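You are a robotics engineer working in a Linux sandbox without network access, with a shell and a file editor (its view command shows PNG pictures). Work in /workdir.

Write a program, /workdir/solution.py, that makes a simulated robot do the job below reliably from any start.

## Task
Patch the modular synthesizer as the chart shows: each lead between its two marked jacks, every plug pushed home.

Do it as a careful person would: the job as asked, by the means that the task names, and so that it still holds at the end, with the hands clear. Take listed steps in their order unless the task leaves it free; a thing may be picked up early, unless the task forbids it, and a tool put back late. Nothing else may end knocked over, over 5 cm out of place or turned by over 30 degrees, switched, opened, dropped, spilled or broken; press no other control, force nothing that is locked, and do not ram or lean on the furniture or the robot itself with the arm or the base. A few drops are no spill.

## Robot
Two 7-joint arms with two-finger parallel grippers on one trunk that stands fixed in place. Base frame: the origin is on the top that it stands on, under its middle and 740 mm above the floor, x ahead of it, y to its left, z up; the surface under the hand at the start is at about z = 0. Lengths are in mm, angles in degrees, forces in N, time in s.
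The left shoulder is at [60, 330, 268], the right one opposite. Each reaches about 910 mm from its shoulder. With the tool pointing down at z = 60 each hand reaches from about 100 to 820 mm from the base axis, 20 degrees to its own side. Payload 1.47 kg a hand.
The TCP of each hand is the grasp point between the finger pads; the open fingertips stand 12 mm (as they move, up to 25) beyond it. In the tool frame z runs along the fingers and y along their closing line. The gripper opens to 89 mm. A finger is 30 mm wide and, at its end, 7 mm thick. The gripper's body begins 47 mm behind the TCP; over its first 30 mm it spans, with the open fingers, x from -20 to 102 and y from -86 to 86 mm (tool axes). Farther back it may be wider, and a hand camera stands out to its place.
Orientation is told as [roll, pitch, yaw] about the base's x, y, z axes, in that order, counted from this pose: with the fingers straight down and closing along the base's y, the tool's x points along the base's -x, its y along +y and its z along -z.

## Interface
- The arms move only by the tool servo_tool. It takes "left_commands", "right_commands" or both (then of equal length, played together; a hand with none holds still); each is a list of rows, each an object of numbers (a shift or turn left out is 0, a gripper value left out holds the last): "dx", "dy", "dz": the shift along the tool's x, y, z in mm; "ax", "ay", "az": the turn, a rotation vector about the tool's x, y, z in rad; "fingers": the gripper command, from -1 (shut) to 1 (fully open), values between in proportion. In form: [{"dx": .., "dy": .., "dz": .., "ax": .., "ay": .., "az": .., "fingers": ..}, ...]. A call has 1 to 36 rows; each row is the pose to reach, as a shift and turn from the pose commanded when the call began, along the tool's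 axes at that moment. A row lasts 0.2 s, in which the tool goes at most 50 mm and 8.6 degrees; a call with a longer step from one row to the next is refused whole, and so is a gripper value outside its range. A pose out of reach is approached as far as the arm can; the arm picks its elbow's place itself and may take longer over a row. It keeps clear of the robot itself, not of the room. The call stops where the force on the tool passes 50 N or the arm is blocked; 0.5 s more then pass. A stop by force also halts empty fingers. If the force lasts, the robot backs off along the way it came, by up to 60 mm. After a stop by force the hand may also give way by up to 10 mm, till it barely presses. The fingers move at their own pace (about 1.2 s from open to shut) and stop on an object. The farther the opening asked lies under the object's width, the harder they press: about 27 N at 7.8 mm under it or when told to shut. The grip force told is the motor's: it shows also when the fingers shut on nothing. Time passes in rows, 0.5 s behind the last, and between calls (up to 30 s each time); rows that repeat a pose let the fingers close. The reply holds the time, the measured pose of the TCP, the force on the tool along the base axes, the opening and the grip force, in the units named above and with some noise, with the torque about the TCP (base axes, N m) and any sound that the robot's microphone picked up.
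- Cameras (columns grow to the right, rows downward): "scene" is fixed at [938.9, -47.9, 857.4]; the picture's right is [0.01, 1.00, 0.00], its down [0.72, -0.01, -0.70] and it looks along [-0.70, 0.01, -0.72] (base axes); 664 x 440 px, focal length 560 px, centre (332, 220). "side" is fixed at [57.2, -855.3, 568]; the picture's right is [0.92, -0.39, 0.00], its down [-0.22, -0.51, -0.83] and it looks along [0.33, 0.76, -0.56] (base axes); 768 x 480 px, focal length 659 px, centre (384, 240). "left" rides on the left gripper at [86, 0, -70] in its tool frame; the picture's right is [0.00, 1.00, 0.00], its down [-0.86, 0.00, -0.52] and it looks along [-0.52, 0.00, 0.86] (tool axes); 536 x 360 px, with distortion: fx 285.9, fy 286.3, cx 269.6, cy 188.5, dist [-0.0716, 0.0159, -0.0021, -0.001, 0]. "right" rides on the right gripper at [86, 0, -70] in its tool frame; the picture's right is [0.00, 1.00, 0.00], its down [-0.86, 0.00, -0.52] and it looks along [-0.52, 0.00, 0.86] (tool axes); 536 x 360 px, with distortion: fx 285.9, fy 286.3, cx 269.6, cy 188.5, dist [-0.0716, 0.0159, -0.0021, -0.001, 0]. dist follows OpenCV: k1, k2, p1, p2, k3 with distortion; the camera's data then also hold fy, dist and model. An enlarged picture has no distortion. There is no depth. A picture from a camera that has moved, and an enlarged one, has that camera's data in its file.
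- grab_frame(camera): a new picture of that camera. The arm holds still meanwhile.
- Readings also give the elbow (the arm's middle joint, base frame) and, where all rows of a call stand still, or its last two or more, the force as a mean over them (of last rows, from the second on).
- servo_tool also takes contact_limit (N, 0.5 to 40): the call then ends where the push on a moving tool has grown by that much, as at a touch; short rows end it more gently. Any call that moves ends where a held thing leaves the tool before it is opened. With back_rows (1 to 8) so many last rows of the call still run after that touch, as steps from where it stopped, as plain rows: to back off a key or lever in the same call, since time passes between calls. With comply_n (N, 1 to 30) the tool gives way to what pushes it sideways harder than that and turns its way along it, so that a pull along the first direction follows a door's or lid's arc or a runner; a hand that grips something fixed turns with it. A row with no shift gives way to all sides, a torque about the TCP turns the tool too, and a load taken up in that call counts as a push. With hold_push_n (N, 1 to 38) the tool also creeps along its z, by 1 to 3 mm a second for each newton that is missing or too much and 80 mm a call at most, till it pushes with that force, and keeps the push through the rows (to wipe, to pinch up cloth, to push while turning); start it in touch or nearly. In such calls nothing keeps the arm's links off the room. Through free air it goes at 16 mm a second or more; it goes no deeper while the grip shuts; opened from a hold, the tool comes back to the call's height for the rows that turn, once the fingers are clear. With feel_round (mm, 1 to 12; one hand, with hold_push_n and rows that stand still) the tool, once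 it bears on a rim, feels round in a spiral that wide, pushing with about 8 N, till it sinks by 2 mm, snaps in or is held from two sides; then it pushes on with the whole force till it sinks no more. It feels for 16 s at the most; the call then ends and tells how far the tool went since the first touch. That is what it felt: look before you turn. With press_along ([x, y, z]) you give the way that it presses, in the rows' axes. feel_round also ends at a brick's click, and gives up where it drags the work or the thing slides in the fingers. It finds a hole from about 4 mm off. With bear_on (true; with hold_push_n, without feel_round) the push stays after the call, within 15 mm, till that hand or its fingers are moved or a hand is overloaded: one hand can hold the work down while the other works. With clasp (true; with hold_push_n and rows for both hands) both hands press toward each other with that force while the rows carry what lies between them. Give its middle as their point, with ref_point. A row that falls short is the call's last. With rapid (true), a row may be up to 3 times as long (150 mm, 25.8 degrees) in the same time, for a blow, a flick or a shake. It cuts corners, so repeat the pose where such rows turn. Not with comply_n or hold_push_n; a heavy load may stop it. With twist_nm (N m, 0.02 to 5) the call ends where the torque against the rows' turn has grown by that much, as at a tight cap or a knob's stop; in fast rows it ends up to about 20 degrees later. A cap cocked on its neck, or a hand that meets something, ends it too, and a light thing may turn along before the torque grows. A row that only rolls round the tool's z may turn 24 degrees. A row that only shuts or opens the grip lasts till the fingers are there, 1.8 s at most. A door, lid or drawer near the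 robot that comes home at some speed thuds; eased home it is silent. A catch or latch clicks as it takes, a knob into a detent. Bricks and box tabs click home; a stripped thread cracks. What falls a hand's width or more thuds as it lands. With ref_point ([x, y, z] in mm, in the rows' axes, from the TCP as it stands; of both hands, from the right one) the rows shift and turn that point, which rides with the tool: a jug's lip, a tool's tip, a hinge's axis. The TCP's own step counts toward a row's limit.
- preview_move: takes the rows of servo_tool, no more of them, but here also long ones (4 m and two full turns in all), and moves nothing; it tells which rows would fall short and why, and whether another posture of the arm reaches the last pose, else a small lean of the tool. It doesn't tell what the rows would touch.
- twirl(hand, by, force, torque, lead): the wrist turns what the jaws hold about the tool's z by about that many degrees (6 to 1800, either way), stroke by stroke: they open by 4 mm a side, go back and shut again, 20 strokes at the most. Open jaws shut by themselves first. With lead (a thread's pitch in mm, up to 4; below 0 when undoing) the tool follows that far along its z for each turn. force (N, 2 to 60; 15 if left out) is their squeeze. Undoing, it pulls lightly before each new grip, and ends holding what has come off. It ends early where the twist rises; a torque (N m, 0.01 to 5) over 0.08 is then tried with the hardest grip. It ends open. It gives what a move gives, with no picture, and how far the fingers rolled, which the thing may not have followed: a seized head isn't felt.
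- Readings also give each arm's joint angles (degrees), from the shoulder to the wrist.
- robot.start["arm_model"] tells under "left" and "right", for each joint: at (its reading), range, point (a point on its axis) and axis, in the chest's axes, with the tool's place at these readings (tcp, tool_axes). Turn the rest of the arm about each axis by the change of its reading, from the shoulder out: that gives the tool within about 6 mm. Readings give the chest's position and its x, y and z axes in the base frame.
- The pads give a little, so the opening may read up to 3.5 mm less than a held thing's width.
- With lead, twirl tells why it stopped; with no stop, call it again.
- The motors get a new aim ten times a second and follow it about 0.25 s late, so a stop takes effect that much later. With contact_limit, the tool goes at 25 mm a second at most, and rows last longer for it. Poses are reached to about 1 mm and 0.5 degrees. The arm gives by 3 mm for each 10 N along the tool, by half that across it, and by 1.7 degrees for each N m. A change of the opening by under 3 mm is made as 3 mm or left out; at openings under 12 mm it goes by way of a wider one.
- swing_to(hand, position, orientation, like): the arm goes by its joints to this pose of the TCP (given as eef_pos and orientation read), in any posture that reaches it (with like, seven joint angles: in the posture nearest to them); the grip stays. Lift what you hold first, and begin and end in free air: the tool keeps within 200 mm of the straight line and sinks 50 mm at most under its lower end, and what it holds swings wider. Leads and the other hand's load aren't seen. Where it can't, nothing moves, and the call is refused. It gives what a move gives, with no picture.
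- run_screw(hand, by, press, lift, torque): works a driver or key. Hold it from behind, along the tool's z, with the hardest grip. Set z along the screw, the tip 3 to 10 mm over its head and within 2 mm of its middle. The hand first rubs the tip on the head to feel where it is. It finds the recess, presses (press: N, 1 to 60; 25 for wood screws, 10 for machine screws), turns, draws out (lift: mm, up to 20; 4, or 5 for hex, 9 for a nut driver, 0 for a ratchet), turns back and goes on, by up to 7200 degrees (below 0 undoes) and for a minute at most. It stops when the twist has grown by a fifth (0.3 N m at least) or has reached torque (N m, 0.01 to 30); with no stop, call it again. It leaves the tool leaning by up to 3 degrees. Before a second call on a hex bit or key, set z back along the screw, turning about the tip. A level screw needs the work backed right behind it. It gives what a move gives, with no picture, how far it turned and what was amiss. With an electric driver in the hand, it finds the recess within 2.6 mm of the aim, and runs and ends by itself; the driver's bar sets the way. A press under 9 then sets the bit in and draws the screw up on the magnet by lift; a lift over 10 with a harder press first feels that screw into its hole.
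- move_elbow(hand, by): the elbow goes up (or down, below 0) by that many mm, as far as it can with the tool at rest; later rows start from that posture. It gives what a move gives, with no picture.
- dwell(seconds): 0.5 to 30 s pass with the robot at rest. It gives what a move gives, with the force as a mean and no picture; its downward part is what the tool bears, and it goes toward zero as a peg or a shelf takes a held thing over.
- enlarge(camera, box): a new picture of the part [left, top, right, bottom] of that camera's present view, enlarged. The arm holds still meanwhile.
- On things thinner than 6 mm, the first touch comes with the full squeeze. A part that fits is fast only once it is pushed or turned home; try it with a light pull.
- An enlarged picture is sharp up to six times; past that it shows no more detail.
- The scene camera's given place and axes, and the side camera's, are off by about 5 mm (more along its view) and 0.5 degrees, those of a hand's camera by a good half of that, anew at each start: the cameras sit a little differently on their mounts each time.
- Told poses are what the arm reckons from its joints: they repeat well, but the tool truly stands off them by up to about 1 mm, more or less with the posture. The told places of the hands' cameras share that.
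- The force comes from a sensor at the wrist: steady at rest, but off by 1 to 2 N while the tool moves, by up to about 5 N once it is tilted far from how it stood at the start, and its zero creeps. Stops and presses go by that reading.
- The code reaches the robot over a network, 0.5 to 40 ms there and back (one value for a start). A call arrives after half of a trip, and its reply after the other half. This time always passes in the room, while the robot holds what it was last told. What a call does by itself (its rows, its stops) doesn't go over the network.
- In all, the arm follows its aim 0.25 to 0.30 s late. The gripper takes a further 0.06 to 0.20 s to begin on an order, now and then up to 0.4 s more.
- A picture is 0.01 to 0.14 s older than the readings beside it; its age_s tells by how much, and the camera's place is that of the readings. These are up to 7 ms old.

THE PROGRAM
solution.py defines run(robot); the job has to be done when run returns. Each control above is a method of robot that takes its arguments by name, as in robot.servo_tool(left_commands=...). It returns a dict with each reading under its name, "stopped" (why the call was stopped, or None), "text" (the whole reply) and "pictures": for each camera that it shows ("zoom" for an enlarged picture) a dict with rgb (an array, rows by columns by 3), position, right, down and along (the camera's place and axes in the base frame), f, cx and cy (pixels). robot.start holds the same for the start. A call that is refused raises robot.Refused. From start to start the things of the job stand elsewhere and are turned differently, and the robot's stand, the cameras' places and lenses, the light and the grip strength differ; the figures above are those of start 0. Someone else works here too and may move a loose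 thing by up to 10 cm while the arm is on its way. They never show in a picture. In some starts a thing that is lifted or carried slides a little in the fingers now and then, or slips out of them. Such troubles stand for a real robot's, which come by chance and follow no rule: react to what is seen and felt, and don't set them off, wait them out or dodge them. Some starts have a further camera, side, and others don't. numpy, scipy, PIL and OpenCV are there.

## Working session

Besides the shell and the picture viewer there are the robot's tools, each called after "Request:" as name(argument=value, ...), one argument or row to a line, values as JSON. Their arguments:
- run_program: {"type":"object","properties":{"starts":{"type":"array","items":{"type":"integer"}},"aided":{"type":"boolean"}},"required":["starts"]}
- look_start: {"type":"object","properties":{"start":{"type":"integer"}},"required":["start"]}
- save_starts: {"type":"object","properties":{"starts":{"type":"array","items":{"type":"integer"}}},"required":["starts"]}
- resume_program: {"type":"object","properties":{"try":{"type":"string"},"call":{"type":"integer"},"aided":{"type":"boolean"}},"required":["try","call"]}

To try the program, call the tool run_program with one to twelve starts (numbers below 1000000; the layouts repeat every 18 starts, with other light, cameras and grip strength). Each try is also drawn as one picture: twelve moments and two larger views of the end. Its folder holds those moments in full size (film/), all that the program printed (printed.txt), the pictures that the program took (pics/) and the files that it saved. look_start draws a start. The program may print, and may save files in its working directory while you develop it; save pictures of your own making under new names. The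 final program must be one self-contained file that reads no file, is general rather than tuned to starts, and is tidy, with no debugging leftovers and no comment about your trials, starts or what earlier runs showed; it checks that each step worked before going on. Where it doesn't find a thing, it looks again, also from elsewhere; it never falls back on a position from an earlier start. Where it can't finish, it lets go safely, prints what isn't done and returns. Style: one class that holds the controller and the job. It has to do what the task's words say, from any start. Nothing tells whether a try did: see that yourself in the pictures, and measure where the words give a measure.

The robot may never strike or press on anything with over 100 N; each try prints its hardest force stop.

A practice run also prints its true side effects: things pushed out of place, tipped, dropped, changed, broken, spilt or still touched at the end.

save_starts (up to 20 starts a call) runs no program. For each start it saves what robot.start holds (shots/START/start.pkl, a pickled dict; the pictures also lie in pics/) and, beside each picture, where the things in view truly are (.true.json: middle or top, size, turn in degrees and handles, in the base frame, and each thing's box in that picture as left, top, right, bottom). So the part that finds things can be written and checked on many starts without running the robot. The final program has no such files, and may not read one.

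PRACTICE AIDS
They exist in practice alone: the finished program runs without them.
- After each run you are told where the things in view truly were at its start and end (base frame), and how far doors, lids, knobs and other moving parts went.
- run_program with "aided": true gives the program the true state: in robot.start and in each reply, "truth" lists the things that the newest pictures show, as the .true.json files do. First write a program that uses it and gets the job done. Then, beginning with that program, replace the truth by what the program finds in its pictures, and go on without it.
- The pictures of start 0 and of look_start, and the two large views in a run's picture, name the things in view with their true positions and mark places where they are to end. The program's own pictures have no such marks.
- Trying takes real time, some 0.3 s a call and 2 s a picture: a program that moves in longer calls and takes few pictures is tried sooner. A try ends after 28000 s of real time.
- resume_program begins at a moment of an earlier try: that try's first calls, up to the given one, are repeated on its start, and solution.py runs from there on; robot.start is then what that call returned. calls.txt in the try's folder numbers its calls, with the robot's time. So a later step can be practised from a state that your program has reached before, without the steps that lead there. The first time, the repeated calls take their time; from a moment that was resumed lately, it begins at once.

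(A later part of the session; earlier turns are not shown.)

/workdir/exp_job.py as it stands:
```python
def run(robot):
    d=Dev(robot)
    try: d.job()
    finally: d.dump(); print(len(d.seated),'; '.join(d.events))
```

Request:
run_program(
  starts=[117,116,114,120,108,111,113,119,122,123,124,125],
)

```text
start 117: the program crashed; ended at 0 s after 0 calls; force stops 0; side effects: none; picture: runs/024_start117/film.png
truly, at the start (base frame, mm): red patch lead middle [253.0, 160.0, 77.0]; red patch plug middle [177.0, 201.0, 8.0], turned -96.0 degrees; red patch plug middle [172.0, 153.0, 8.0], turned -96.0 degrees; blue patch lead middle [454.0, 342.0, 4.0]; blue patch plug middle [337.0, 421.0, 8.0], turned -114.0 degrees; blue patch plug middle [317.0, 377.0, 8.0], turned -114.0 degrees; yellow patch lead middle [308.0, -326.0, 3.0]; yellow patch plug middle [167.0, -347.0, 8.0], turned -52.0 degrees; yellow patch plug middle [197.0, -385.0, 8.0], turned -52.0 degrees; green patch lead middle [425.0, -255.0, 4.0]; green patch plug middle [284.0, -257.0, 8.0], turned -79.0 degrees; green patch plug middle [293.0, -304.0, 8.0], turned -79.0 degrees; modular volume knob middle [412.0, -138.0, 62.0], turned to 135.0 degrees (shut 0.0, open 270.0); modular decay knob middle [412.0, -54.0, 62.0], turned to 135.0 degrees (shut 0.0, open 270.0); modular rate knob middle [412.0, 178.0, 62.0], turned to 135.0 degrees (shut 0.0, open 270.0); modular pitch knob middle [412.0, 114.0, 62.0], turned to 135.0 degrees (shut 0.0, open 270.0)
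truly, at the end (base frame, mm): red patch lead middle [253.0, 160.0, 77.0]; red patch plug middle [177.0, 201.0, 8.0], turned -96.0 degrees; red patch plug middle [172.0, 153.0, 8.0], turned -96.0 degrees; blue patch lead middle [454.0, 342.0, 4.0]; blue patch plug middle [337.0, 421.0, 8.0], turned -114.0 degrees; blue patch plug middle [317.0, 377.0, 8.0], turned -114.0 degrees; yellow patch lead middle [308.0, -326.0, 3.0]; yellow patch plug middle [167.0, -347.0, 8.0], turned -52.0 degrees; yellow patch plug middle [197.0, -385.0, 8.0], turned -52.0 degrees; green patch lead middle [425.0, -255.0, 4.0]; green patch plug middle [284.0, -257.0, 8.0], turned -79.0 degrees; green patch plug middle [293.0, -304.0, 8.0], turned -79.0 degrees; modular volume knob middle [412.0, -138.0, 62.0], turned to 135.0 degrees (shut 0.0, open 270.0); modular decay knob middle [412.0, -54.0, 62.0], turned to 135.0 degrees (shut 0.0, open 270.0); modular rate knob middle [412.0, 178.0, 62.0], turned to 135.0 degrees (shut 0.0, open 270.0); modular pitch knob middle [412.0, 114.0, 62.0], turned to 135.0 degrees (shut 0.0, open 270.0)
truly, parts that move: modular volume knob turns from 0 (shut) to 270 (open) degrees: 135 at the start, 135 to 135 on the way, 135 at the end; modular decay knob turns from 0 (shut) to 270 (open) degrees: 135 at the start, 135 to 135 on the way, 135 at the end; modular rate knob turns from 0 (shut) to 270 (open) degrees: 135 at the start, 135 to 135 on the way, 135 at the end; modular pitch knob turns from 0 (shut) to 270 (open) degrees: 135 at the start, 135 to 135 on the way, 135 at the end
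Traceback (most recent call last):
KeyError: 'run'

start 116: the program crashed; ended at 0 s after 0 calls; force stops 0; side effects: none; picture: runs/024_start116/film.png
truly, at the start (base frame, mm): red patch lead middle [416.0, 377.0, 4.0]; red patch plug middle [276.0, 363.0, 8.0], turned -74.0 degrees; red patch plug middle [289.0, 317.0, 8.0], turned -74.0 degrees; blue patch lead middle [476.0, 516.0, 4.0]; blue patch plug middle [340.0, 480.0, 8.0], turned -66.0 degrees; blue patch plug middle [360.0, 436.0, 8.0], turned -66.0 degrees; yellow patch lead middle [307.0, -276.0, 4.0]; yellow patch plug middle [172.0, -234.0, 8.0], turned -97.0 degrees; yellow patch plug middle [166.0, -282.0, 8.0], turned -97.0 degrees; green patch lead middle [466.0, -293.0, 4.0]; green patch plug middle [342.0, -224.0, 8.0], turned -109.0 degrees; green patch plug middle [326.0, -270.0, 8.0], turned -109.0 degrees; modular volume knob middle [412.0, -88.0, 62.0], turned to 135.0 degrees (shut 0.0, open 270.0); modular decay knob middle [412.0, -4.0, 62.0], turned to 135.0 degrees (shut 0.0, open 270.0); patch chart middle [596.0, 29.0, 133.0], turned -90.0 degrees; modular rate knob middle [412.0, 228.0, 62.0], turned to 135.0 degrees (shut 0.0, open 270.0)
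truly, at the end (base frame, mm): red patch lead middle [416.0, 377.0, 4.0]; red patch plug middle [276.0, 363.0, 8.0], turned -74.0 degrees; red patch plug middle [289.0, 317.0, 8.0], turned -74.0 degrees; blue patch lead middle [476.0, 516.0, 4.0]; blue patch plug middle [340.0, 480.0, 8.0], turned -66.0 degrees; blue patch plug middle [360.0, 436.0, 8.0], turned -66.0 degrees; yellow patch lead middle [307.0, -276.0, 4.0]; yellow patch plug middle [172.0, -234.0, 8.0], turned -97.0 degrees; yellow patch plug middle [166.0, -282.0, 8.0], turned -97.0 degrees; green patch lead middle [466.0, -293.0, 4.0]; green patch plug middle [342.0, -224.0, 8.0], turned -109.0 degrees; green patch plug middle [326.0, -270.0, 8.0], turned -109.0 degrees; modular volume knob middle [412.0, -88.0, 62.0], turned to 135.0 degrees (shut 0.0, open 270.0); modular decay knob middle [412.0, -4.0, 62.0], turned to 135.0 degrees (shut 0.0, open 270.0); patch chart middle [596.0, 29.0, 133.0], turned -90.0 degrees; modular rate knob middle [412.0, 228.0, 62.0], turned to 135.0 degrees (shut 0.0, open 270.0)
truly, parts that move: modular volume knob turns from 0 (shut) to 270 (open) degrees: 135 at the start, 135 to 135 on the way, 135 at the end; modular decay knob turns from 0 (shut) to 270 (open) degrees: 135 at the start, 135 to 135 on the way, 135 at the end; modular rate knob turns from 0 (shut) to 270 (open) degrees: 135 at the start, 135 to 135 on the way, 135 at the end
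Traceback (most recent call last):
KeyError: 'run'

start 114: the program crashed; ended at 0 s after 0 calls; force stops 0; side effects: none; picture: runs/024_start114/film.png
truly, at the start (base frame, mm): red patch lead middle [282.0, 280.0, 4.0]; red patch plug middle [142.0, 262.0, 8.0], turned -73.0 degrees; red patch plug middle [156.0, 216.0, 8.0], turned -73.0 degrees; blue patch lead middle [455.0, 428.0, 4.0]; blue patch plug middle [324.0, 375.0, 8.0], turned -58.0 degrees; blue patch plug middle [350.0, 334.0, 8.0], turned -58.0 degrees; yellow patch lead middle [445.0, -360.0, 4.0]; yellow patch plug middle [312.0, -408.0, 8.0], turned -60.0 degrees; yellow patch plug middle [336.0, -449.0, 8.0], turned -60.0 degrees; green patch lead middle [195.0, -133.0, 25.0]; green patch plug middle [121.0, -219.0, 8.0], turned -57.0 degrees; green patch plug middle [147.0, -259.0, 8.0], turned -57.0 degrees; modular rate knob middle [362.0, 128.0, 62.0], turned to 135.0 degrees (shut 0.0, open 270.0); modular pitch knob middle [362.0, 64.0, 62.0], turned to 135.0 degrees (shut 0.0, open 270.0); modular tone knob middle [362.0, -20.0, 62.0], turned to 135.0 degrees (shut 0.0, open 270.0); modular volume knob middle [362.0, -188.0, 62.0], turned to 135.0 degrees (shut 0.0, open 270.0)
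truly, at the end (base frame, mm): red patch lead middle [282.0, 280.0, 4.0]; red patch plug middle [142.0, 262.0, 8.0], turned -73.0 degrees; red patch plug middle [156.0, 216.0, 8.0], turned -73.0 degrees; blue patch lead middle [455.0, 428.0, 4.0]; blue patch plug middle [324.0, 375.0, 8.0], turned -58.0 degrees; blue patch plug middle [350.0, 334.0, 8.0], turned -58.0 degrees; yellow patch lead middle [445.0, -360.0, 4.0]; yellow patch plug middle [312.0, -408.0, 8.0], turned -60.0 degrees; yellow patch plug middle [336.0, -449.0, 8.0], turned -60.0 degrees; green patch lead middle [195.0, -133.0, 25.0]; green patch plug middle [121.0, -219.0, 8.0], turned -57.0 degrees; green patch plug middle [147.0, -259.0, 8.0], turned -57.0 degrees; modular rate knob middle [362.0, 128.0, 62.0], turned to 135.0 degrees (shut 0.0, open 270.0); modular pitch knob middle [362.0, 64.0, 62.0], turned to 135.0 degrees (shut 0.0, open 270.0); modular tone knob middle [362.0, -20.0, 62.0], turned to 135.0 degrees (shut 0.0, open 270.0); modular volume knob middle [362.0, -188.0, 62.0], turned to 135.0 degrees (shut 0.0, open 270.0)
truly, parts that move: modular rate knob turns from 0 (shut) to 270 (open) degrees: 135 at the start, 135 to 135 on the way, 135 at the end; modular pitch knob turns from 0 (shut) to 270 (open) degrees: 135 at the start, 135 to 135 on the way, 135 at the end; modular tone knob turns from 0 (shut) to 270 (open) degrees: 135 at the start, 135 to 135 on the way, 135 at the end; modular volume knob turns from 0 (shut) to 270 (open) degrees: 135 at the start, 135 to 135 on the way, 135 at the end
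Traceback (most recent call last):
KeyError: 'run'

start 120: the program crashed; ended at 0 s after 0 calls; force stops 0; side effects: none; picture: runs/024_start120/film.png
truly, at the start (base frame, mm): red patch lead middle [360.0, 239.0, 4.0]; red patch plug middle [220.0, 221.0, 8.0], turned -73.0 degrees; red patch plug middle [234.0, 175.0, 8.0], turned -73.0 degrees; blue patch lead middle [486.0, 275.0, 5.0]; blue patch plug middle [367.0, 351.0, 8.0], turned -113.0 degrees; blue patch plug middle [349.0, 306.0, 8.0], turned -113.0 degrees; yellow patch lead middle [391.0, -530.0, 4.0]; yellow patch plug middle [257.0, -485.0, 8.0], turned -99.0 degrees; yellow patch plug middle [250.0, -532.0, 8.0], turned -99.0 degrees; green patch lead middle [426.0, -398.0, 4.0]; green patch plug middle [288.0, -363.0, 8.0], turned -94.0 degrees; green patch plug middle [285.0, -411.0, 8.0], turned -94.0 degrees; modular rate knob middle [412.0, 78.0, 62.0], turned to 135.0 degrees (shut 0.0, open 270.0); modular pitch knob middle [412.0, 14.0, 62.0], turned to 135.0 degrees (shut 0.0, open 270.0); modular volume knob middle [412.0, -238.0, 62.0], turned to 135.0 degrees (shut 0.0, open 270.0); modular tone knob middle [412.0, -70.0, 62.0], turned to 135.0 degrees (shut 0.0, open 270.0)
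truly, at the end (base frame, mm): red patch lead middle [360.0, 239.0, 4.0]; red patch plug middle [220.0, 221.0, 8.0], turned -73.0 degrees; red patch plug middle [234.0, 175.0, 8.0], turned -73.0 degrees; blue patch lead middle [486.0, 275.0, 5.0]; blue patch plug middle [367.0, 351.0, 8.0], turned -113.0 degrees; blue patch plug middle [349.0, 306.0, 8.0], turned -113.0 degrees; yellow patch lead middle [391.0, -530.0, 4.0]; yellow patch plug middle [257.0, -485.0, 8.0], turned -99.0 degrees; yellow patch plug middle [250.0, -532.0, 8.0], turned -99.0 degrees; green patch lead middle [426.0, -398.0, 4.0]; green patch plug middle [288.0, -363.0, 8.0], turned -94.0 degrees; green patch plug middle [285.0, -411.0, 8.0], turned -94.0 degrees; modular rate knob middle [412.0, 78.0, 62.0], turned to 135.0 degrees (shut 0.0, open 270.0); modular pitch knob middle [412.0, 14.0, 62.0], turned to 135.0 degrees (shut 0.0, open 270.0); modular volume knob middle [412.0, -238.0, 62.0], turned to 135.0 degrees (shut 0.0, open 270.0); modular tone knob middle [412.0, -70.0, 62.0], turned to 135.0 degrees (shut 0.0, open 270.0)
truly, parts that move: modular rate knob turns from 0 (shut) to 270 (open) degrees: 135 at the start, 135 to 135 on the way, 135 at the end; modular pitch knob turns from 0 (shut) to 270 (open) degrees: 135 at the start, 135 to 135 on the way, 135 at the end; modular volume knob turns from 0 (shut) to 270 (open) degrees: 135 at the start, 135 to 135 on the way, 135 at the end; modular tone knob turns from 0 (shut) to 270 (open) degrees: 135 at the start, 135 to 135 on the way, 135 at the end
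Traceback (most recent call last):
KeyError: 'run'

start 108: the program crashed; ended at 0 s after 0 calls; force stops 0; side effects: none; picture: runs/024_start108/film.png
truly, at the start (base frame, mm): red patch lead middle [240.0, 235.0, 4.0]; red patch plug middle [104.0, 198.0, 8.0], turned -65.0 degrees; red patch plug middle [124.0, 154.0, 8.0], turned -65.0 degrees; blue patch lead middle [389.0, 327.0, 4.0]; blue patch plug middle [266.0, 396.0, 8.0], turned -110.0 degrees; blue patch plug middle [250.0, 351.0, 8.0], turned -110.0 degrees; yellow patch lead middle [447.0, -439.0, 4.0]; yellow patch plug middle [320.0, -377.0, 8.0], turned -106.0 degrees; yellow patch plug middle [307.0, -423.0, 8.0], turned -106.0 degrees; green patch lead middle [305.0, -319.0, 4.0]; green patch plug middle [170.0, -276.0, 8.0], turned -98.0 degrees; green patch plug middle [163.0, -324.0, 8.0], turned -98.0 degrees; modular rate knob middle [362.0, 128.0, 62.0], turned to 135.0 degrees (shut 0.0, open 270.0); modular pitch knob middle [362.0, 64.0, 62.0], turned to 135.0 degrees (shut 0.0, open 270.0); modular volume knob middle [362.0, -188.0, 62.0], turned to 135.0 degrees (shut 0.0, open 270.0); modular decay knob middle [362.0, -104.0, 62.0], turned to 135.0 degrees (shut 0.0, open 270.0)
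truly, at the end (base frame, mm): red patch lead middle [240.0, 235.0, 4.0]; red patch plug middle [104.0, 198.0, 8.0], turned -65.0 degrees; red patch plug middle [124.0, 154.0, 8.0], turned -65.0 degrees; blue patch lead middle [389.0, 327.0, 4.0]; blue patch plug middle [266.0, 396.0, 8.0], turned -110.0 degrees; blue patch plug middle [250.0, 351.0, 8.0], turned -110.0 degrees; yellow patch lead middle [447.0, -439.0, 4.0]; yellow patch plug middle [320.0, -377.0, 8.0], turned -106.0 degrees; yellow patch plug middle [307.0, -423.0, 8.0], turned -106.0 degrees; green patch lead middle [305.0, -319.0, 4.0]; green patch plug middle [170.0, -276.0, 8.0], turned -98.0 degrees; green patch plug middle [163.0, -324.0, 8.0], turned -98.0 degrees; modular rate knob middle [362.0, 128.0, 62.0], turned to 135.0 degrees (shut 0.0, open 270.0); modular pitch knob middle [362.0, 64.0, 62.0], turned to 135.0 degrees (shut 0.0, open 270.0); modular volume knob middle [362.0, -188.0, 62.0], turned to 135.0 degrees (shut 0.0, open 270.0); modular decay knob middle [362.0, -104.0, 62.0], turned to 135.0 degrees (shut 0.0, open 270.0)
truly, parts that move: modular rate knob turns from 0 (shut) to 270 (open) degrees: 135 at the start, 135 to 135 on the way, 135 at the end; modular pitch knob turns from 0 (shut) to 270 (open) degrees: 135 at the start, 135 to 135 on the way, 135 at the end; modular volume knob turns from 0 (shut) to 270 (open) degrees: 135 at the start, 135 to 135 on the way, 135 at the end; modular decay knob turns from 0 (shut) to 270 (open) degrees: 135 at the start, 135 to 135 on the way, 135 at the end
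Traceback (most recent call last):
KeyError: 'run'

start 111: the program crashed; ended at 0 s after 0 calls; force stops 0; side effects: none; picture: runs/024_start111/film.png
truly, at the start (base frame, mm): red patch lead middle [468.0, 237.0, 4.0]; red patch plug middle [327.0, 218.0, 8.0], turned -73.0 degrees; red patch plug middle [342.0, 172.0, 8.0], turned -73.0 degrees; blue patch lead middle [382.0, 246.0, 10.0]; blue patch plug middle [264.0, 321.0, 8.0], turned -113.0 degrees; blue patch plug middle [245.0, 277.0, 8.0], turned -113.0 degrees; yellow patch lead middle [410.0, -491.0, 4.0]; yellow patch plug middle [278.0, -439.0, 8.0], turned -101.0 degrees; yellow patch plug middle [268.0, -486.0, 8.0], turned -101.0 degrees; green patch lead middle [335.0, -380.0, 4.0]; green patch plug middle [198.0, -347.0, 8.0], turned -93.0 degrees; green patch plug middle [195.0, -395.0, 8.0], turned -93.0 degrees; modular rate knob middle [412.0, 78.0, 62.0], turned to 135.0 degrees (shut 0.0, open 270.0); modular pitch knob middle [412.0, 14.0, 62.0], turned to 135.0 degrees (shut 0.0, open 270.0); modular volume knob middle [412.0, -238.0, 62.0], turned to 135.0 degrees (shut 0.0, open 270.0); modular tone knob middle [412.0, -70.0, 62.0], turned to 135.0 degrees (shut 0.0, open 270.0)
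truly, at the end (base frame, mm): red patch lead middle [468.0, 237.0, 4.0]; red patch plug middle [327.0, 218.0, 8.0], turned -73.0 degrees; red patch plug middle [342.0, 172.0, 8.0], turned -73.0 degrees; blue patch lead middle [382.0, 246.0, 10.0]; blue patch plug middle [264.0, 321.0, 8.0], turned -113.0 degrees; blue patch plug middle [245.0, 277.0, 8.0], turned -113.0 degrees; yellow patch lead middle [410.0, -491.0, 4.0]; yellow patch plug middle [278.0, -439.0, 8.0], turned -101.0 degrees; yellow patch plug middle [268.0, -486.0, 8.0], turned -101.0 degrees; green patch lead middle [335.0, -380.0, 4.0]; green patch plug middle [198.0, -347.0, 8.0], turned -93.0 degrees; green patch plug middle [195.0, -395.0, 8.0], turned -93.0 degrees; modular rate knob middle [412.0, 78.0, 62.0], turned to 135.0 degrees (shut 0.0, open 270.0); modular pitch knob middle [412.0, 14.0, 62.0], turned to 135.0 degrees (shut 0.0, open 270.0); modular volume knob middle [412.0, -238.0, 62.0], turned to 135.0 degrees (shut 0.0, open 270.0); modular tone knob middle [412.0, -70.0, 62.0], turned to 135.0 degrees (shut 0.0, open 270.0)
truly, parts that move: modular rate knob turns from 0 (shut) to 270 (open) degrees: 135 at the start, 135 to 135 on the way, 135 at the end; modular pitch knob turns from 0 (shut) to 270 (open) degrees: 135 at the start, 135 to 135 on the way, 135 at the end; modular volume knob turns from 0 (shut) to 270 (open) degrees: 135 at the start, 135 to 135 on the way, 135 at the end; modular tone knob turns from 0 (shut) to 270 (open) degrees: 135 at the start, 135 to 135 on the way, 135 at the end
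Traceback (most recent call last):
KeyError: 'run'

start 113: the program crashed; ended at 0 s after 0 calls; force stops 0; side effects: none; picture: runs/024_start113/film.png
truly, at the start (base frame, mm): red patch lead middle [290.0, 257.0, 4.0]; red patch plug middle [192.0, 245.0, 8.0], turned -113.0 degrees; red patch plug middle [173.0, 201.0, 8.0], turned -113.0 degrees; blue patch lead middle [372.0, 374.0, 4.0]; blue patch plug middle [238.0, 418.0, 8.0], turned -98.0 degrees; blue patch plug middle [231.0, 371.0, 8.0], turned -98.0 degrees; yellow patch lead middle [422.0, -291.0, 4.0]; yellow patch plug middle [294.0, -351.0, 8.0], turned -55.0 degrees; yellow patch plug middle [321.0, -390.0, 8.0], turned -55.0 degrees; green patch lead middle [318.0, -335.0, 11.0]; green patch plug middle [200.0, -258.0, 8.0], turned -112.0 degrees; green patch plug middle [182.0, -302.0, 8.0], turned -112.0 degrees; modular rate knob middle [412.0, 178.0, 62.0], turned to 135.0 degrees (shut 0.0, open 270.0); modular pitch knob middle [412.0, 114.0, 62.0], turned to 135.0 degrees (shut 0.0, open 270.0); modular volume knob middle [412.0, -138.0, 62.0], turned to 135.0 degrees (shut 0.0, open 270.0); modular tone knob middle [412.0, 30.0, 62.0], turned to 135.0 degrees (shut 0.0, open 270.0)
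truly, at the end (base frame, mm): red patch lead middle [290.0, 257.0, 4.0]; red patch plug middle [192.0, 245.0, 8.0], turned -113.0 degrees; red patch plug middle [173.0, 201.0, 8.0], turned -113.0 degrees; blue patch lead middle [372.0, 374.0, 4.0]; blue patch plug middle [238.0, 418.0, 8.0], turned -98.0 degrees; blue patch plug middle [231.0, 371.0, 8.0], turned -98.0 degrees; yellow patch lead middle [422.0, -291.0, 4.0]; yellow patch plug middle [294.0, -351.0, 8.0], turned -55.0 degrees; yellow patch plug middle [321.0, -390.0, 8.0], turned -55.0 degrees; green patch lead middle [318.0, -335.0, 11.0]; green patch plug middle [200.0, -258.0, 8.0], turned -112.0 degrees; green patch plug middle [182.0, -302.0, 8.0], turned -112.0 degrees; modular rate knob middle [412.0, 178.0, 62.0], turned to 135.0 degrees (shut 0.0, open 270.0); modular pitch knob middle [412.0, 114.0, 62.0], turned to 135.0 degrees (shut 0.0, open 270.0); modular volume knob middle [412.0, -138.0, 62.0], turned to 135.0 degrees (shut 0.0, open 270.0); modular tone knob middle [412.0, 30.0, 62.0], turned to 135.0 degrees (shut 0.0, open 270.0)
truly, parts that move: modular rate knob turns from 0 (shut) to 270 (open) degrees: 135 at the start, 135 to 135 on the way, 135 at the end; modular pitch knob turns from 0 (shut) to 270 (open) degrees: 135 at the start, 135 to 135 on the way, 135 at the end; modular volume knob turns from 0 (shut) to 270 (open) degrees: 135 at the start, 135 to 135 on the way, 135 at the end; modular tone knob turns from 0 (shut) to 270 (open) degrees: 135 at the start, 135 to 135 on the way, 135 at the end
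Traceback (most recent call last):
KeyError: 'run'

start 119: the program crashed; ended at 0 s after 0 calls; force stops 0; side effects: none; picture: runs/024_start119/film.png
truly, at the start (base frame, mm): red patch lead middle [245.0, 133.0, 28.0]; red patch plug middle [187.0, 249.0, 8.0], turned -117.0 degrees; red patch plug middle [171.0, 205.0, 8.0], turned -110.0 degrees; blue patch lead middle [356.0, 342.0, 4.0]; blue patch plug middle [231.0, 407.0, 8.0], turned -108.0 degrees; blue patch plug middle [217.0, 362.0, 8.0], turned -108.0 degrees; yellow patch lead middle [397.0, -329.0, 4.0]; yellow patch plug middle [256.0, -332.0, 8.0], turned -79.0 degrees; yellow patch plug middle [265.0, -379.0, 8.0], turned -79.0 degrees; green patch lead middle [240.0, -152.0, 4.0]; green patch plug middle [154.0, -98.0, 8.0], turned -57.0 degrees; green patch plug middle [180.0, -138.0, 8.0], turned -57.0 degrees; modular volume knob middle [412.0, -88.0, 62.0], turned to 135.0 degrees (shut 0.0, open 270.0); modular decay knob middle [412.0, -4.0, 62.0], turned to 135.0 degrees (shut 0.0, open 270.0); modular rate knob middle [412.0, 228.0, 62.0], turned to 135.0 degrees (shut 0.0, open 270.0); modular pitch knob middle [412.0, 164.0, 62.0], turned to 135.0 degrees (shut 0.0, open 270.0)
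truly, at the end (base frame, mm): red patch lead middle [245.0, 133.0, 28.0]; red patch plug middle [187.0, 249.0, 8.0], turned -117.0 degrees; red patch plug middle [171.0, 205.0, 8.0], turned -110.0 degrees; blue patch lead middle [356.0, 342.0, 4.0]; blue patch plug middle [231.0, 407.0, 8.0], turned -108.0 degrees; blue patch plug middle [217.0, 362.0, 8.0], turned -108.0 degrees; yellow patch lead middle [397.0, -329.0, 4.0]; yellow patch plug middle [256.0, -332.0, 8.0], turned -79.0 degrees; yellow patch plug middle [265.0, -379.0, 8.0], turned -79.0 degrees; green patch lead middle [240.0, -152.0, 4.0]; green patch plug middle [154.0, -98.0, 8.0], turned -57.0 degrees; green patch plug middle [180.0, -138.0, 8.0], turned -57.0 degrees; modular volume knob middle [412.0, -88.0, 62.0], turned to 135.0 degrees (shut 0.0, open 270.0); modular decay knob middle [412.0, -4.0, 62.0], turned to 135.0 degrees (shut 0.0, open 270.0); modular rate knob middle [412.0, 228.0, 62.0], turned to 135.0 degrees (shut 0.0, open 270.0); modular pitch knob middle [412.0, 164.0, 62.0], turned to 135.0 degrees (shut 0.0, open 270.0)
truly, parts that move: modular volume knob turns from 0 (shut) to 270 (open) degrees: 135 at the start, 135 to 135 on the way, 135 at the end; modular decay knob turns from 0 (shut) to 270 (open) degrees: 135 at the start, 135 to 135 on the way, 135 at the end; modular rate knob turns from 0 (shut) to 270 (open) degrees: 135 at the start, 135 to 135 on the way, 135 at the end; modular pitch knob turns from 0 (shut) to 270 (open) degrees: 135 at the start, 135 to 135 on the way, 135 at the end
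Traceback (most recent call last):
KeyError: 'run'

start 122: the program crashed; ended at 0 s after 0 calls; force stops 0; side effects: none; picture: runs/024_start122/film.png
truly, at the start (base frame, mm): red patch lead middle [224.0, 217.0, 4.0]; red patch plug middle [82.0, 213.0, 8.0], turned -79.0 degrees; red patch plug middle [92.0, 166.0, 8.0], turned -79.0 degrees; blue patch lead middle [354.0, 289.0, 4.0]; blue patch plug middle [213.0, 282.0, 8.0], turned -77.0 degrees; blue patch plug middle [224.0, 235.0, 8.0], turned -76.0 degrees; yellow patch lead middle [287.0, -433.0, 4.0]; yellow patch plug middle [148.0, -422.0, 8.0], turned -85.0 degrees; yellow patch plug middle [148.0, -461.0, 8.0], turned -88.0 degrees; green patch lead middle [354.0, -337.0, 4.0]; green patch plug middle [211.0, -303.0, 8.0], turned -97.0 degrees; green patch plug middle [221.0, -342.0, 8.0], turned -101.0 degrees; modular volume knob middle [362.0, -188.0, 62.0], turned to 135.0 degrees (shut 0.0, open 270.0); modular decay knob middle [362.0, -104.0, 62.0], turned to 135.0 degrees (shut 0.0, open 270.0); modular pitch knob middle [362.0, 64.0, 62.0], turned to 135.0 degrees (shut 0.0, open 270.0); modular rate knob middle [362.0, 128.0, 62.0], turned to 135.0 degrees (shut 0.0, open 270.0)
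truly, at the end (base frame, mm): red patch lead middle [224.0, 217.0, 4.0]; red patch plug middle [82.0, 213.0, 8.0], turned -79.0 degrees; red patch plug middle [92.0, 166.0, 8.0], turned -79.0 degrees; blue patch lead middle [354.0, 289.0, 4.0]; blue patch plug middle [213.0, 282.0, 8.0], turned -77.0 degrees; blue patch plug middle [224.0, 235.0, 8.0], turned -76.0 degrees; yellow patch lead middle [287.0, -433.0, 4.0]; yellow patch plug middle [148.0, -422.0, 8.0], turned -85.0 degrees; yellow patch plug middle [148.0, -461.0, 8.0], turned -88.0 degrees; green patch lead middle [354.0, -337.0, 4.0]; green patch plug middle [211.0, -303.0, 8.0], turned -97.0 degrees; green patch plug middle [221.0, -342.0, 8.0], turned -101.0 degrees; modular volume knob middle [362.0, -188.0, 62.0], turned to 135.0 degrees (shut 0.0, open 270.0); modular decay knob middle [362.0, -104.0, 62.0], turned to 135.0 degrees (shut 0.0, open 270.0); modular pitch knob middle [362.0, 64.0, 62.0], turned to 135.0 degrees (shut 0.0, open 270.0); modular rate knob middle [362.0, 128.0, 62.0], turned to 135.0 degrees (shut 0.0, open 270.0)
truly, parts that move: modular volume knob turns from 0 (shut) to 270 (open) degrees: 135 at the start, 135 to 135 on the way, 135 at the end; modular decay knob turns from 0 (shut) to 270 (open) degrees: 135 at the start, 135 to 135 on the way, 135 at the end; modular pitch knob turns from 0 (shut) to 270 (open) degrees: 135 at the start, 135 to 135 on the way, 135 at the end; modular rate knob turns from 0 (shut) to 270 (open) degrees: 135 at the start, 135 to 135 on the way, 135 at the end
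Traceback (most recent call last):
KeyError: 'run'

start 123: the program crashed; ended at 0 s after 0 calls; force stops 0; side effects: none; picture: runs/024_start123/film.png
truly, at the start (base frame, mm): red patch lead middle [349.0, 267.0, 5.0]; red patch plug middle [212.0, 298.0, 8.0], turned -95.0 degrees; red patch plug middle [207.0, 250.0, 8.0], turned -95.0 degrees; blue patch lead middle [405.0, 319.0, 4.0]; blue patch plug middle [284.0, 391.0, 8.0], turned -111.0 degrees; blue patch plug middle [267.0, 347.0, 8.0], turned -111.0 degrees; yellow patch lead middle [273.0, -461.0, 4.0]; yellow patch plug middle [174.0, -360.0, 8.0], turned -126.0 degrees; yellow patch plug middle [146.0, -399.0, 8.0], turned -126.0 degrees; green patch lead middle [328.0, -233.0, 4.0]; green patch plug middle [184.0, -222.0, 8.0], turned -74.0 degrees; green patch plug middle [197.0, -268.0, 8.0], turned -74.0 degrees; modular volume knob middle [412.0, -138.0, 62.0], turned to 135.0 degrees (shut 0.0, open 270.0); modular rate knob middle [412.0, 178.0, 62.0], turned to 135.0 degrees (shut 0.0, open 270.0); modular decay knob middle [412.0, -54.0, 62.0], turned to 135.0 degrees (shut 0.0, open 270.0); modular pitch knob middle [412.0, 114.0, 62.0], turned to 135.0 degrees (shut 0.0, open 270.0)
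truly, at the end (base frame, mm): red patch lead middle [349.0, 267.0, 5.0]; red patch plug middle [212.0, 298.0, 8.0], turned -95.0 degrees; red patch plug middle [207.0, 250.0, 8.0], turned -95.0 degrees; blue patch lead middle [405.0, 319.0, 4.0]; blue patch plug middle [284.0, 391.0, 8.0], turned -111.0 degrees; blue patch plug middle [267.0, 347.0, 8.0], turned -111.0 degrees; yellow patch lead middle [273.0, -461.0, 4.0]; yellow patch plug middle [174.0, -360.0, 8.0], turned -126.0 degrees; yellow patch plug middle [146.0, -399.0, 8.0], turned -126.0 degrees; green patch lead middle [328.0, -233.0, 4.0]; green patch plug middle [184.0, -222.0, 8.0], turned -74.0 degrees; green patch plug middle [197.0, -268.0, 8.0], turned -74.0 degrees; modular volume knob middle [412.0, -138.0, 62.0], turned to 135.0 degrees (shut 0.0, open 270.0); modular rate knob middle [412.0, 178.0, 62.0], turned to 135.0 degrees (shut 0.0, open 270.0); modular decay knob middle [412.0, -54.0, 62.0], turned to 135.0 degrees (shut 0.0, open 270.0); modular pitch knob middle [412.0, 114.0, 62.0], turned to 135.0 degrees (shut 0.0, open 270.0)
truly, parts that move: modular volume knob turns from 0 (shut) to 270 (open) degrees: 135 at the start, 135 to 135 on the way, 135 at the end; modular rate knob turns from 0 (shut) to 270 (open) degrees: 135 at the start, 135 to 135 on the way, 135 at the end; modular decay knob turns from 0 (shut) to 270 (open) degrees: 135 at the start, 135 to 135 on the way, 135 at the end; modular pitch knob turns from 0 (shut) to 270 (open) degrees: 135 at the start, 135 to 135 on the way, 135 at the end
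Traceback (most recent call last):
KeyError: 'run'

start 124: the program crashed; ended at 0 s after 0 calls; force stops 0; side effects: none; picture: runs/024_start124/film.png
truly, at the start (base frame, mm): red patch lead middle [385.0, 401.0, 4.0]; red patch plug middle [245.0, 421.0, 8.0], turned -88.0 degrees; red patch plug middle [246.0, 373.0, 8.0], turned -88.0 degrees; blue patch lead middle [415.0, 523.0, 4.0]; blue patch plug middle [278.0, 559.0, 8.0], turned -95.0 degrees; blue patch plug middle [274.0, 511.0, 8.0], turned -95.0 degrees; yellow patch lead middle [394.0, -361.0, 4.0]; yellow patch plug middle [275.0, -285.0, 8.0], turned -112.0 degrees; yellow patch plug middle [257.0, -330.0, 8.0], turned -112.0 degrees; green patch lead middle [395.0, -143.0, 4.0]; green patch plug middle [253.0, -148.0, 8.0], turned -74.0 degrees; green patch plug middle [266.0, -194.0, 8.0], turned -74.0 degrees; modular volume knob middle [412.0, -38.0, 62.0], turned to 135.0 degrees (shut 0.0, open 270.0); modular decay knob middle [412.0, 46.0, 62.0], turned to 135.0 degrees (shut 0.0, open 270.0); modular tone knob middle [412.0, 130.0, 62.0], turned to 135.0 degrees (shut 0.0, open 270.0); modular rate knob middle [412.0, 278.0, 62.0], turned to 135.0 degrees (shut 0.0, open 270.0)
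truly, at the end (base frame, mm): red patch lead middle [385.0, 401.0, 4.0]; red patch plug middle [245.0, 421.0, 8.0], turned -88.0 degrees; red patch plug middle [246.0, 373.0, 8.0], turned -88.0 degrees; blue patch lead middle [415.0, 523.0, 4.0]; blue patch plug middle [278.0, 559.0, 8.0], turned -95.0 degrees; blue patch plug middle [274.0, 511.0, 8.0], turned -95.0 degrees; yellow patch lead middle [394.0, -361.0, 4.0]; yellow patch plug middle [275.0, -285.0, 8.0], turned -112.0 degrees; yellow patch plug middle [257.0, -330.0, 8.0], turned -112.0 degrees; green patch lead middle [395.0, -143.0, 4.0]; green patch plug middle [253.0, -148.0, 8.0], turned -74.0 degrees; green patch plug middle [266.0, -194.0, 8.0], turned -74.0 degrees; modular volume knob middle [412.0, -38.0, 62.0], turned to 135.0 degrees (shut 0.0, open 270.0); modular decay knob middle [412.0, 46.0, 62.0], turned to 135.0 degrees (shut 0.0, open 270.0); modular tone knob middle [412.0, 130.0, 62.0], turned to 135.0 degrees (shut 0.0, open 270.0); modular rate knob middle [412.0, 278.0, 62.0], turned to 135.0 degrees (shut 0.0, open 270.0)
truly, parts that move: modular volume knob turns from 0 (shut) to 270 (open) degrees: 135 at the start, 135 to 135 on the way, 135 at the end; modular decay knob turns from 0 (shut) to 270 (open) degrees: 135 at the start, 135 to 135 on the way, 135 at the end; modular tone knob turns from 0 (shut) to 270 (open) degrees: 135 at the start, 135 to 135 on the way, 135 at the end; modular rate knob turns from 0 (shut) to 270 (open) degrees: 135 at the start, 135 to 135 on the way, 135 at the end
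Traceback (most recent call last):
KeyError: 'run'

start 125: the program crashed; ended at 0 s after 0 calls; force stops 0; side effects: none; picture: runs/024_start125/film.png
truly, at the start (base frame, mm): red patch lead middle [370.0, 266.0, 4.0]; red patch plug middle [238.0, 311.0, 8.0], turned -102.0 degrees; red patch plug middle [228.0, 264.0, 8.0], turned -102.0 degrees; blue patch lead middle [481.0, 388.0, 4.0]; blue patch plug middle [340.0, 388.0, 8.0], turned -80.0 degrees; blue patch plug middle [348.0, 341.0, 8.0], turned -80.0 degrees; yellow patch lead middle [368.0, -320.0, 4.0]; yellow patch plug middle [232.0, -360.0, 8.0], turned -64.0 degrees; yellow patch plug middle [253.0, -403.0, 8.0], turned -64.0 degrees; green patch lead middle [253.0, -227.0, 4.0]; green patch plug middle [181.0, -135.0, 8.0], turned -82.0 degrees; green patch plug middle [187.0, -182.0, 8.0], turned -82.0 degrees; modular volume knob middle [412.0, -138.0, 62.0], turned to 135.0 degrees (shut 0.0, open 270.0); modular decay knob middle [412.0, -54.0, 62.0], turned to 135.0 degrees (shut 0.0, open 270.0); modular rate knob middle [412.0, 178.0, 62.0], turned to 135.0 degrees (shut 0.0, open 270.0); modular pitch knob middle [412.0, 114.0, 62.0], turned to 135.0 degrees (shut 0.0, open 270.0)
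truly, at the end (base frame, mm): red patch lead middle [370.0, 266.0, 4.0]; red patch plug middle [238.0, 311.0, 8.0], turned -102.0 degrees; red patch plug middle [228.0, 264.0, 8.0], turned -102.0 degrees; blue patch lead middle [481.0, 388.0, 4.0]; blue patch plug middle [340.0, 388.0, 8.0], turned -80.0 degrees; blue patch plug middle [348.0, 341.0, 8.0], turned -80.0 degrees; yellow patch lead middle [368.0, -320.0, 4.0]; yellow patch plug middle [232.0, -360.0, 8.0], turned -64.0 degrees; yellow patch plug middle [253.0, -403.0, 8.0], turned -64.0 degrees; green patch lead middle [253.0, -227.0, 4.0]; green patch plug middle [181.0, -135.0, 8.0], turned -82.0 degrees; green patch plug middle [187.0, -182.0, 8.0], turned -82.0 degrees; modular volume knob middle [412.0, -138.0, 62.0], turned to 135.0 degrees (shut 0.0, open 270.0); modular decay knob middle [412.0, -54.0, 62.0], turned to 135.0 degrees (shut 0.0, open 270.0); modular rate knob middle [412.0, 178.0, 62.0], turned to 135.0 degrees (shut 0.0, open 270.0); modular pitch knob middle [412.0, 114.0, 62.0], turned to 135.0 degrees (shut 0.0, open 270.0)
truly, parts that move: modular volume knob turns from 0 (shut) to 270 (open) degrees: 135 at the start, 135 to 135 on the way, 135 at the end; modular decay knob turns from 0 (shut) to 270 (open) degrees: 135 at the start, 135 to 135 on the way, 135 at the end; modular rate knob turns from 0 (shut) to 270 (open) degrees: 135 at the start, 135 to 135 on the way, 135 at the end; modular pitch knob turns from 0 (shut) to 270 (open) degrees: 135 at the start, 135 to 135 on the way, 135 at the end
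Traceback (most recent call last):
KeyError: 'run'
```

```bash
cd /workdir; cp exp_job.py exp.py; cat > b.sh <<'E'
cd /workdir; cat src/[0-8]*.py dev_tail.py exp.py > solution.py; python -c "import runpy;print(runpy.run_path('solution.py')['run'])"
E
sh b.sh; tail -5 dev_tail.py | cut -c1-100; rm -rf runs/024_*
```

```text
<function run at 0x7fed94fe6520>
        if not r: self.say('  travel failed' if self.n>n else '  no route',I(pose[0]),I(np.degrees(g
        return r
    def dump(self):
        pickle.dump(dict(log=self.log,mount=self.mount,panel=self.panel,chart=self.chart,patch=self.
import sys
```

Request:
run_program(
  starts=[135],
)

```text
start 135: the program ran to its end; ended at 1097 s after 813 calls; force stops 1, the hardest at 78 N; side effects: none; picture: runs/025_start135/film.png
truly, at the start (base frame, mm): red patch lead middle [253.0, 160.0, 77.0]; red patch plug middle [177.0, 201.0, 8.0], turned -96.0 degrees; red patch plug middle [172.0, 153.0, 8.0], turned -96.0 degrees; blue patch lead middle [454.0, 342.0, 4.0]; blue patch plug middle [337.0, 421.0, 8.0], turned -114.0 degrees; blue patch plug middle [317.0, 377.0, 8.0], turned -114.0 degrees; yellow patch lead middle [308.0, -326.0, 3.0]; yellow patch plug middle [167.0, -347.0, 8.0], turned -52.0 degrees; yellow patch plug middle [197.0, -385.0, 8.0], turned -52.0 degrees; green patch lead middle [425.0, -255.0, 4.0]; green patch plug middle [284.0, -257.0, 8.0], turned -79.0 degrees; green patch plug middle [293.0, -304.0, 8.0], turned -79.0 degrees; modular rate knob middle [412.0, 178.0, 62.0], turned to 135.0 degrees (shut 0.0, open 270.0); modular pitch knob middle [412.0, 114.0, 62.0], turned to 135.0 degrees (shut 0.0, open 270.0); modular volume knob middle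 [412.0, -138.0, 62.0], turned to 135.0 degrees (shut 0.0, open 270.0); modular tone knob middle [412.0, 30.0, 62.0], turned to 135.0 degrees (shut 0.0, open 270.0)
truly, at the end (base frame, mm): red patch lead middle [374.0, 90.0, 118.0]; red patch plug middle [293.0, 56.0, 60.0], turned -7.0 degrees; red patch plug middle [338.0, 114.0, 60.0], turned 143.0 degrees; blue patch lead middle [289.0, 103.0, 122.0]; blue patch plug middle [338.0, 178.0, 60.0], turned 6.0 degrees; blue patch plug middle [338.0, 30.0, 60.0], turned 125.0 degrees; yellow patch lead middle [236.0, -100.0, 125.0]; yellow patch plug middle [293.0, 4.0, 60.0], turned -114.0 degrees; yellow patch plug middle [293.0, -112.0, 60.0], turned -153.0 degrees; green patch lead middle [314.0, -129.0, 96.0]; green patch plug middle [338.0, -54.0, 60.0], turned -30.0 degrees; green patch plug middle [338.0, -138.0, 60.0], turned 27.0 degrees; modular rate knob middle [412.0, 178.0, 62.0], turned to 135.0 degrees (shut 0.0, open 270.0)
truly, parts that move: modular rate knob turns from 0 (shut) to 270 (open) degrees: 135 at the start, 135 to 135 on the way, 135 at the end; modular pitch knob turns from 0 (shut) to 270 (open) degrees: 135 at the start, 135 to 135 on the way, 135 at the end; modular volume knob turns from 0 (shut) to 270 (open) degrees: 135 at the start, 135 to 135 on the way, 135 at the end; modular tone knob turns from 0 (shut) to 270 (open) degrees: 135 at the start, 135 to 135 on the way, 135 at the end; modular decay knob turns from 0 (shut) to 270 (open) degrees: 135 at the start, 135 to 135 on the way, 135 at the end
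8 take failed r(138 158 7) az174 el1 s1.00 beh 0 w None@180; take failed r(139 199 7) az180 el0 s1.00 beh 0 w None@209; lay yellow -33@440; take failed y(416 -341 8) az342 el-1 s1.00 beh 0 w None@471; take failed y(416 -341 8) az342 el-1 s1.00 beh 0 w None@498; lay yellow 0@524; wriggle@592; wriggle@600; wriggle@607; wriggle@614; wriggle@621; STOP swing_to stopped (right hand): the force on the tool passed its limit at 78 N (the readings are from after the stop); the command@627; wriggle@629; lay green 43.0@654
```

```bash
cd /workdir; f=runs/025_start135/trace.txt; grep BOTTOM $f | cut -c1-120; echo; awk -F'[c ]' '{n=$2+0} n>=165&&n<=210' $f | grep -v "SLIDE\|measure" | cut -c1-170; echo; awk -F'[c ]' '{n=$2+0} n>=415&&n<=660' $f | grep -v "SLIDE\|measure\|BOTTOM" | cut -c1-170
```

```text
[c79 94s p24] BOTTOM 29.3/18 29.4/20 29.4/26
[c144 184s p37] BOTTOM 28.7/18 29.1/22 29.1/24 29.1/29
[c263 350s p64] BOTTOM 29.7/10 29.6/15 29.7/17 29.7/22 29.8/25
[c339 462s p78] BOTTOM 27.6/16 29.1/17 29.0/21 29.1/24 29.1/30
[c407 550s p95] BOTTOM 29.9/17 30.6/18 30.6/22 30.6/27
[c583 789s p140] BOTTOM 30.1/15 30.1/20 30.1/22 30.1/26
[c709 959s p156] BOTTOM 30.0/10 29.9/15 29.9/17 30.0/22 30.0/25 30.1/28
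[c773 1043s p167] BOTTOM 30.4/19 30.4/23 30.4/25

[c168 214s p44] SURVEY left r(138 159 8) az174 el0 s0.94; r(144 206 8) az174 el0 s0.94; g(248 -263 8) az191 el0 s0.99; g(256 -309 8) az190 el0 s0.82
[c169 214s p44] PLAN r(138 159 8) az174 el0 s0.94 -> OSC RAMP slant 54 behind 0 side [-0.  -0.1  1. ] J(40 -4 -0 147 15 72 -153) cost 8.6 nos 0 4s
[c175 228s p45]  inspect r(138 158 7) az174 el1 s0.84
[c178 231s p46]  inspect None
[c180 236s p46] !! take failed r(138 158 7) az174 el1 s1.00 beh 0 w None
[c196 256s p52] SURVEY left r(112 171 8) az185 el0 s0.99; r(140 200 8) az179 el0 s0.95; g(249 -267 8) az194 el0 s0.99; g(278 -333 -21) az230 el-33 s0.89
[c197 256s p52] PLAN r(140 200 8) az179 el0 s0.95 -> OSC RAMP slant 54 behind 0 side [0. 0. 1.] J(59 -15 -34 156 8 70 -157) cost 15.6 nos 0 4s
[c203 269s p53]  inspect r(139 199 7) az180 el0 s0.84
[c206 272s p54]  inspect r(124 205 14) az177 el7 s0.66
[c207 275s p54]   touch lower take (195 200 36) (1 0 0)
[c209 278s p54] !! take failed r(139 199 7) az180 el0 s1.00 beh 0 w None

[c429 576s p102] SURVEY right y(153 -389 8) az276 el0 s0.92; g(251 -274 8) az181 el0 s0.93; g(249 -260 8) az190 el0 s0.92
[c431 576s p102] PLAN y(153 -389 8) az276 el0 s0.92 -> None slant -130 behind -33 side [0.3 0.  1. ] J(-40 -18 -6 163 12 76 -142) cost -0.4 nos 1 5s
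[c434 583s p103]  inspect y(154 -391 8) az275 el0 s0.86
[c437 589s p103]   touch lower take (160 -384 31) (0 -0 1)
[c440 594s p103] !! lay yellow -33
[c442 596s p103] CARRY 0 (-21 10 -7 134 31 69 -154) snag 0
[c444 600s p103]   touch shift let_go (389 -390 30) (-0 -0 1)
[c461 619s p109] SURVEY right y(414 -340 8) az341 el0 s0.98; g(249 -263 8) az192 el0 s0.95; g(261 -273 8) az180 el0 s0.80
[c462 619s p109] PLAN y(414 -340 8) az341 el0 s0.98 -> FILTER OUT slant 54 behind 0 side [0.  0.1 1. ] J(37 -4 10 168 97 -35 -38) cost -9.8 nos 0 6s
[c465 628s p110]  inspect y(416 -341 8) az342 el-1 s0.85
[c468 631s p111]  inspect y(416 -341 8) az342 el-1 s0.87
[c471 637s p111] !! take failed y(416 -341 8) az342 el-1 s1.00 beh 0 w None
[c487 659s p117] SURVEY right y(414 -341 8) az341 el0 s0.98; g(249 -263 8) az192 el0 s0.94; g(261 -274 8) az180 el0 s0.81
[c488 659s p117] PLAN y(414 -341 8) az341 el0 s0.98 -> FILTER OUT slant 54 behind 0 side [0.  0.1 1. ] J(38 -4 9 168 98 -35 -38) cost -1.9 nos 0 5s
[c492 670s p118]  inspect y(416 -341 8) az342 el-1 s0.84
[c495 674s p119]  inspect y(417 -341 8) az342 el-1 s0.87
[c498 679s p119] !! take failed y(416 -341 8) az342 el-1 s1.00 beh 0 w None
[c512 695s p125] SURVEY right y(414 -340 8) az342 el0 s0.97; g(249 -264 8) az193 el0 s0.92; g(261 -274 8) az181 el0 s0.78
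[c513 695s p125] PLAN y(414 -340 8) az342 el0 s0.97 -> None slant 110 behind 0 side [-0.  -0.1  1. ] J(-3 -4 -5 144 11 59 2) cost 2.6 nos 0 5s
[c516 703s p126]  inspect y(415 -341 6) az342 el-1 s0.79
[c519 706s p127]  inspect y(416 -340 6) az342 el-1 s0.69
[c520 709s p127]   touch lower take (372 -330 31) (-0 0 1)
[c524 714s p128] !! lay yellow 0
[c530 717s p130] CARRY 0 (-18 -17 -3 159 14 46 45) snag 0
[c532 722s p130]   touch shift let_go (330 -399 31) (-1 1 1)
[c549 740s p136] SURVEY right y(360 -412 8) az318 el0 s0.98; g(252 -275 8) az182 el0 s0.93; g(249 -260 8) az190 el0 s0.92
[c550 740s p136] PLAN y(360 -412 8) az318 el0 s0.98 -> FILTER OUT slant 62 behind 0 side [0.1 0.1 1. ] J(56 -58 -53 175 -79 72 103) cost -8.5 nos 0 5s
[c554 752s p137]  inspect y(361 -414 7) az318 el-1 s0.82
[c557 755s p138]  inspect y(362 -415 7) az318 el-1 s0.82
[c558 758s p138]   touch lower take (318 -371 31) (-1 -0 1)
[c569 775s p140] CARRY 204 (72 -20 4 164 -105 45 -38) snag 0
[c572 780s p140] ENTER FILTER OUT True tries 1 side 204 (-0 -0 0 0) cost 1.3
[c588 795s p141] SEAT True ['FILTER OUT -0.1']
[c591 802s p141]   touch leg travel (274 -128 172) (1 2 -2)
[c592 804s p141]   travel failed (296 -82 391) (32 -18 -3 111 24 100 -108) at (261 -100 164) (77 -28 12 171 -74 63 -37)
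[c592 804s p141] !! wriggle
[c599 820s p141]   touch leg travel (228 -160 178) (1 3 -1)
[c600 821s p141]   travel failed (326 -82 388) (28 -9 -3 103 26 105 -110) at (227 -154 180) (82 -35 18 170 -49 77 -7)
[c600 821s p141] !! wriggle
[c603 824s p141]   touch wriggle wriggle (227 -149 179) (1 4 -2)
[c604 825s p141]   touch shift wriggle (222 -147 181) (2 6 -4)
[c606 830s p141]   touch leg travel (244 -176 170) (0 4 -1)
[c607 833s p141]   travel failed (265 -82 394) (37 -26 -3 117 21 96 -105) at (220 -151 182) (80 -34 22 170 -47 76 2)
[c607 833s p141] !! wriggle
[c613 843s p141]   touch leg travel (178 -140 205) (2 2 -2)
[c614 844s p141]   travel failed (296 -81 440) (32 -16 -3 101 25 107 -106) at (178 -140 204) (76 -37 35 165 -35 80 53)
[c614 844s p141] !! wriggle
[c618 847s p141]   touch shift wriggle (177 -138 203) (5 5 -6)
[c620 850s p141]   touch leg travel (175 -139 208) (3 2 -3)
[c621 851s p141]   travel failed (346 -83 401) (42 -32 1 123 -3 72 3) at (176 -139 206) (73 -39 39 164 -33 79 67)
[c621 851s p141] !! wriggle
[c625 854s p141]   touch shift wriggle (170 -138 208) (3 3 -3)
[c627 858s p141] !! STOP swing_to stopped (right hand): the force on the tool passed its limit at 78 N (the readings are from after the stop); the command
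[c628 860s p141]   touch leg travel (174 -139 220) (9 5 -9)
[c629 861s p141]   travel failed (378 -82 405) (38 -24 -0 115 1 76 -3) at (169 -137 209) (71 -40 42 164 -31 79 72)
[c629 861s p141] !! wriggle
[c633 865s p141]   touch shift wriggle (169 -138 209) (-1 0 0)
[c646 878s p146] SURVEY right g(250 -273 8) az180 el0 s0.92; g(248 -262 8) az191 el0 s0.91
[c647 878s p146] PLAN g(250 -273 8) az180 el0 s0.92 -> None slant -70 behind 43 side [0. 0. 1.] J(12 -4 -3 144 3 60 6) cost 16.0 nos 0 2s
[c654 893s p146] !! lay green 43.0
[c656 895s p146] CARRY 0 (9 -20 -2 163 -16 54 -26) snag 0
[c658 899s p146]   touch shift let_go (286 -342 28) (-0 0 1)
```

```bash
cd /workdir; r=runs/025_start135; sed -n '468,472p' $r/calls.txt | cut -c1-260; ls $r/pics | grep -v json | grep "side\|scene" | tail -14 | tr '\n' ' '; cat > sides.py <<'E'
import sys,glob,cv2,numpy as np
r=sys.argv[1]; F=sorted(glob.glob(f'runs/{r}/pics/*_side.png')) or sorted(glob.glob(f'runs/{r}/pics/*_scene.png'))
F=[f for f in sorted(glob.glob(f'runs/{r}/pics/*.png')) if int(f.split('/')[-1].split('_')[0]) in map(int,sys.argv[2].split(','))]
box=list(map(int,sys.argv[3].split(','))) if len(sys.argv)>3 else None
ims=[]
for f in F:
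    im=cv2.imread(f); im=im[box[1]:box[3],box[0]:box[2]] if box else im
    im=cv2.resize(im,(500,int(500*im.shape[0]/im.shape[1])),interpolation=cv2.INTER_CUBIC); im=(255*(im/255.)**0.65).astype(np.uint8); cv2.putText(im,f.split('/')[-1][:3],(5,20),0,0.6,(255,255,255),2); ims.append(im)
while len(ims)%3: ims.append(0*ims[0])
cv2.imwrite('v/a.png',np.vstack([np.hstack(ims[i:i+3]) for i in range(0,len(ims),3)]))
E
```

```text
468 631.0 s enlarge
469 633.2 s servo_tool
470 636.3 s servo_tool
471 637.0 s servo_tool
472 640.6 s swing_to
622_side.png 641_side.png 646_side.png 654_side.png 661_side.png 668_side.png 676_side.png 684_side.png 712_side.png 717_side.png 751_side.png 771_side.png 817_side.png 837_side.png 
```

```bash
cd /workdir; python3 sides.py 025_start135 622,641,646,654,668,684 170,60,520,330
```

```text
(no output)
```

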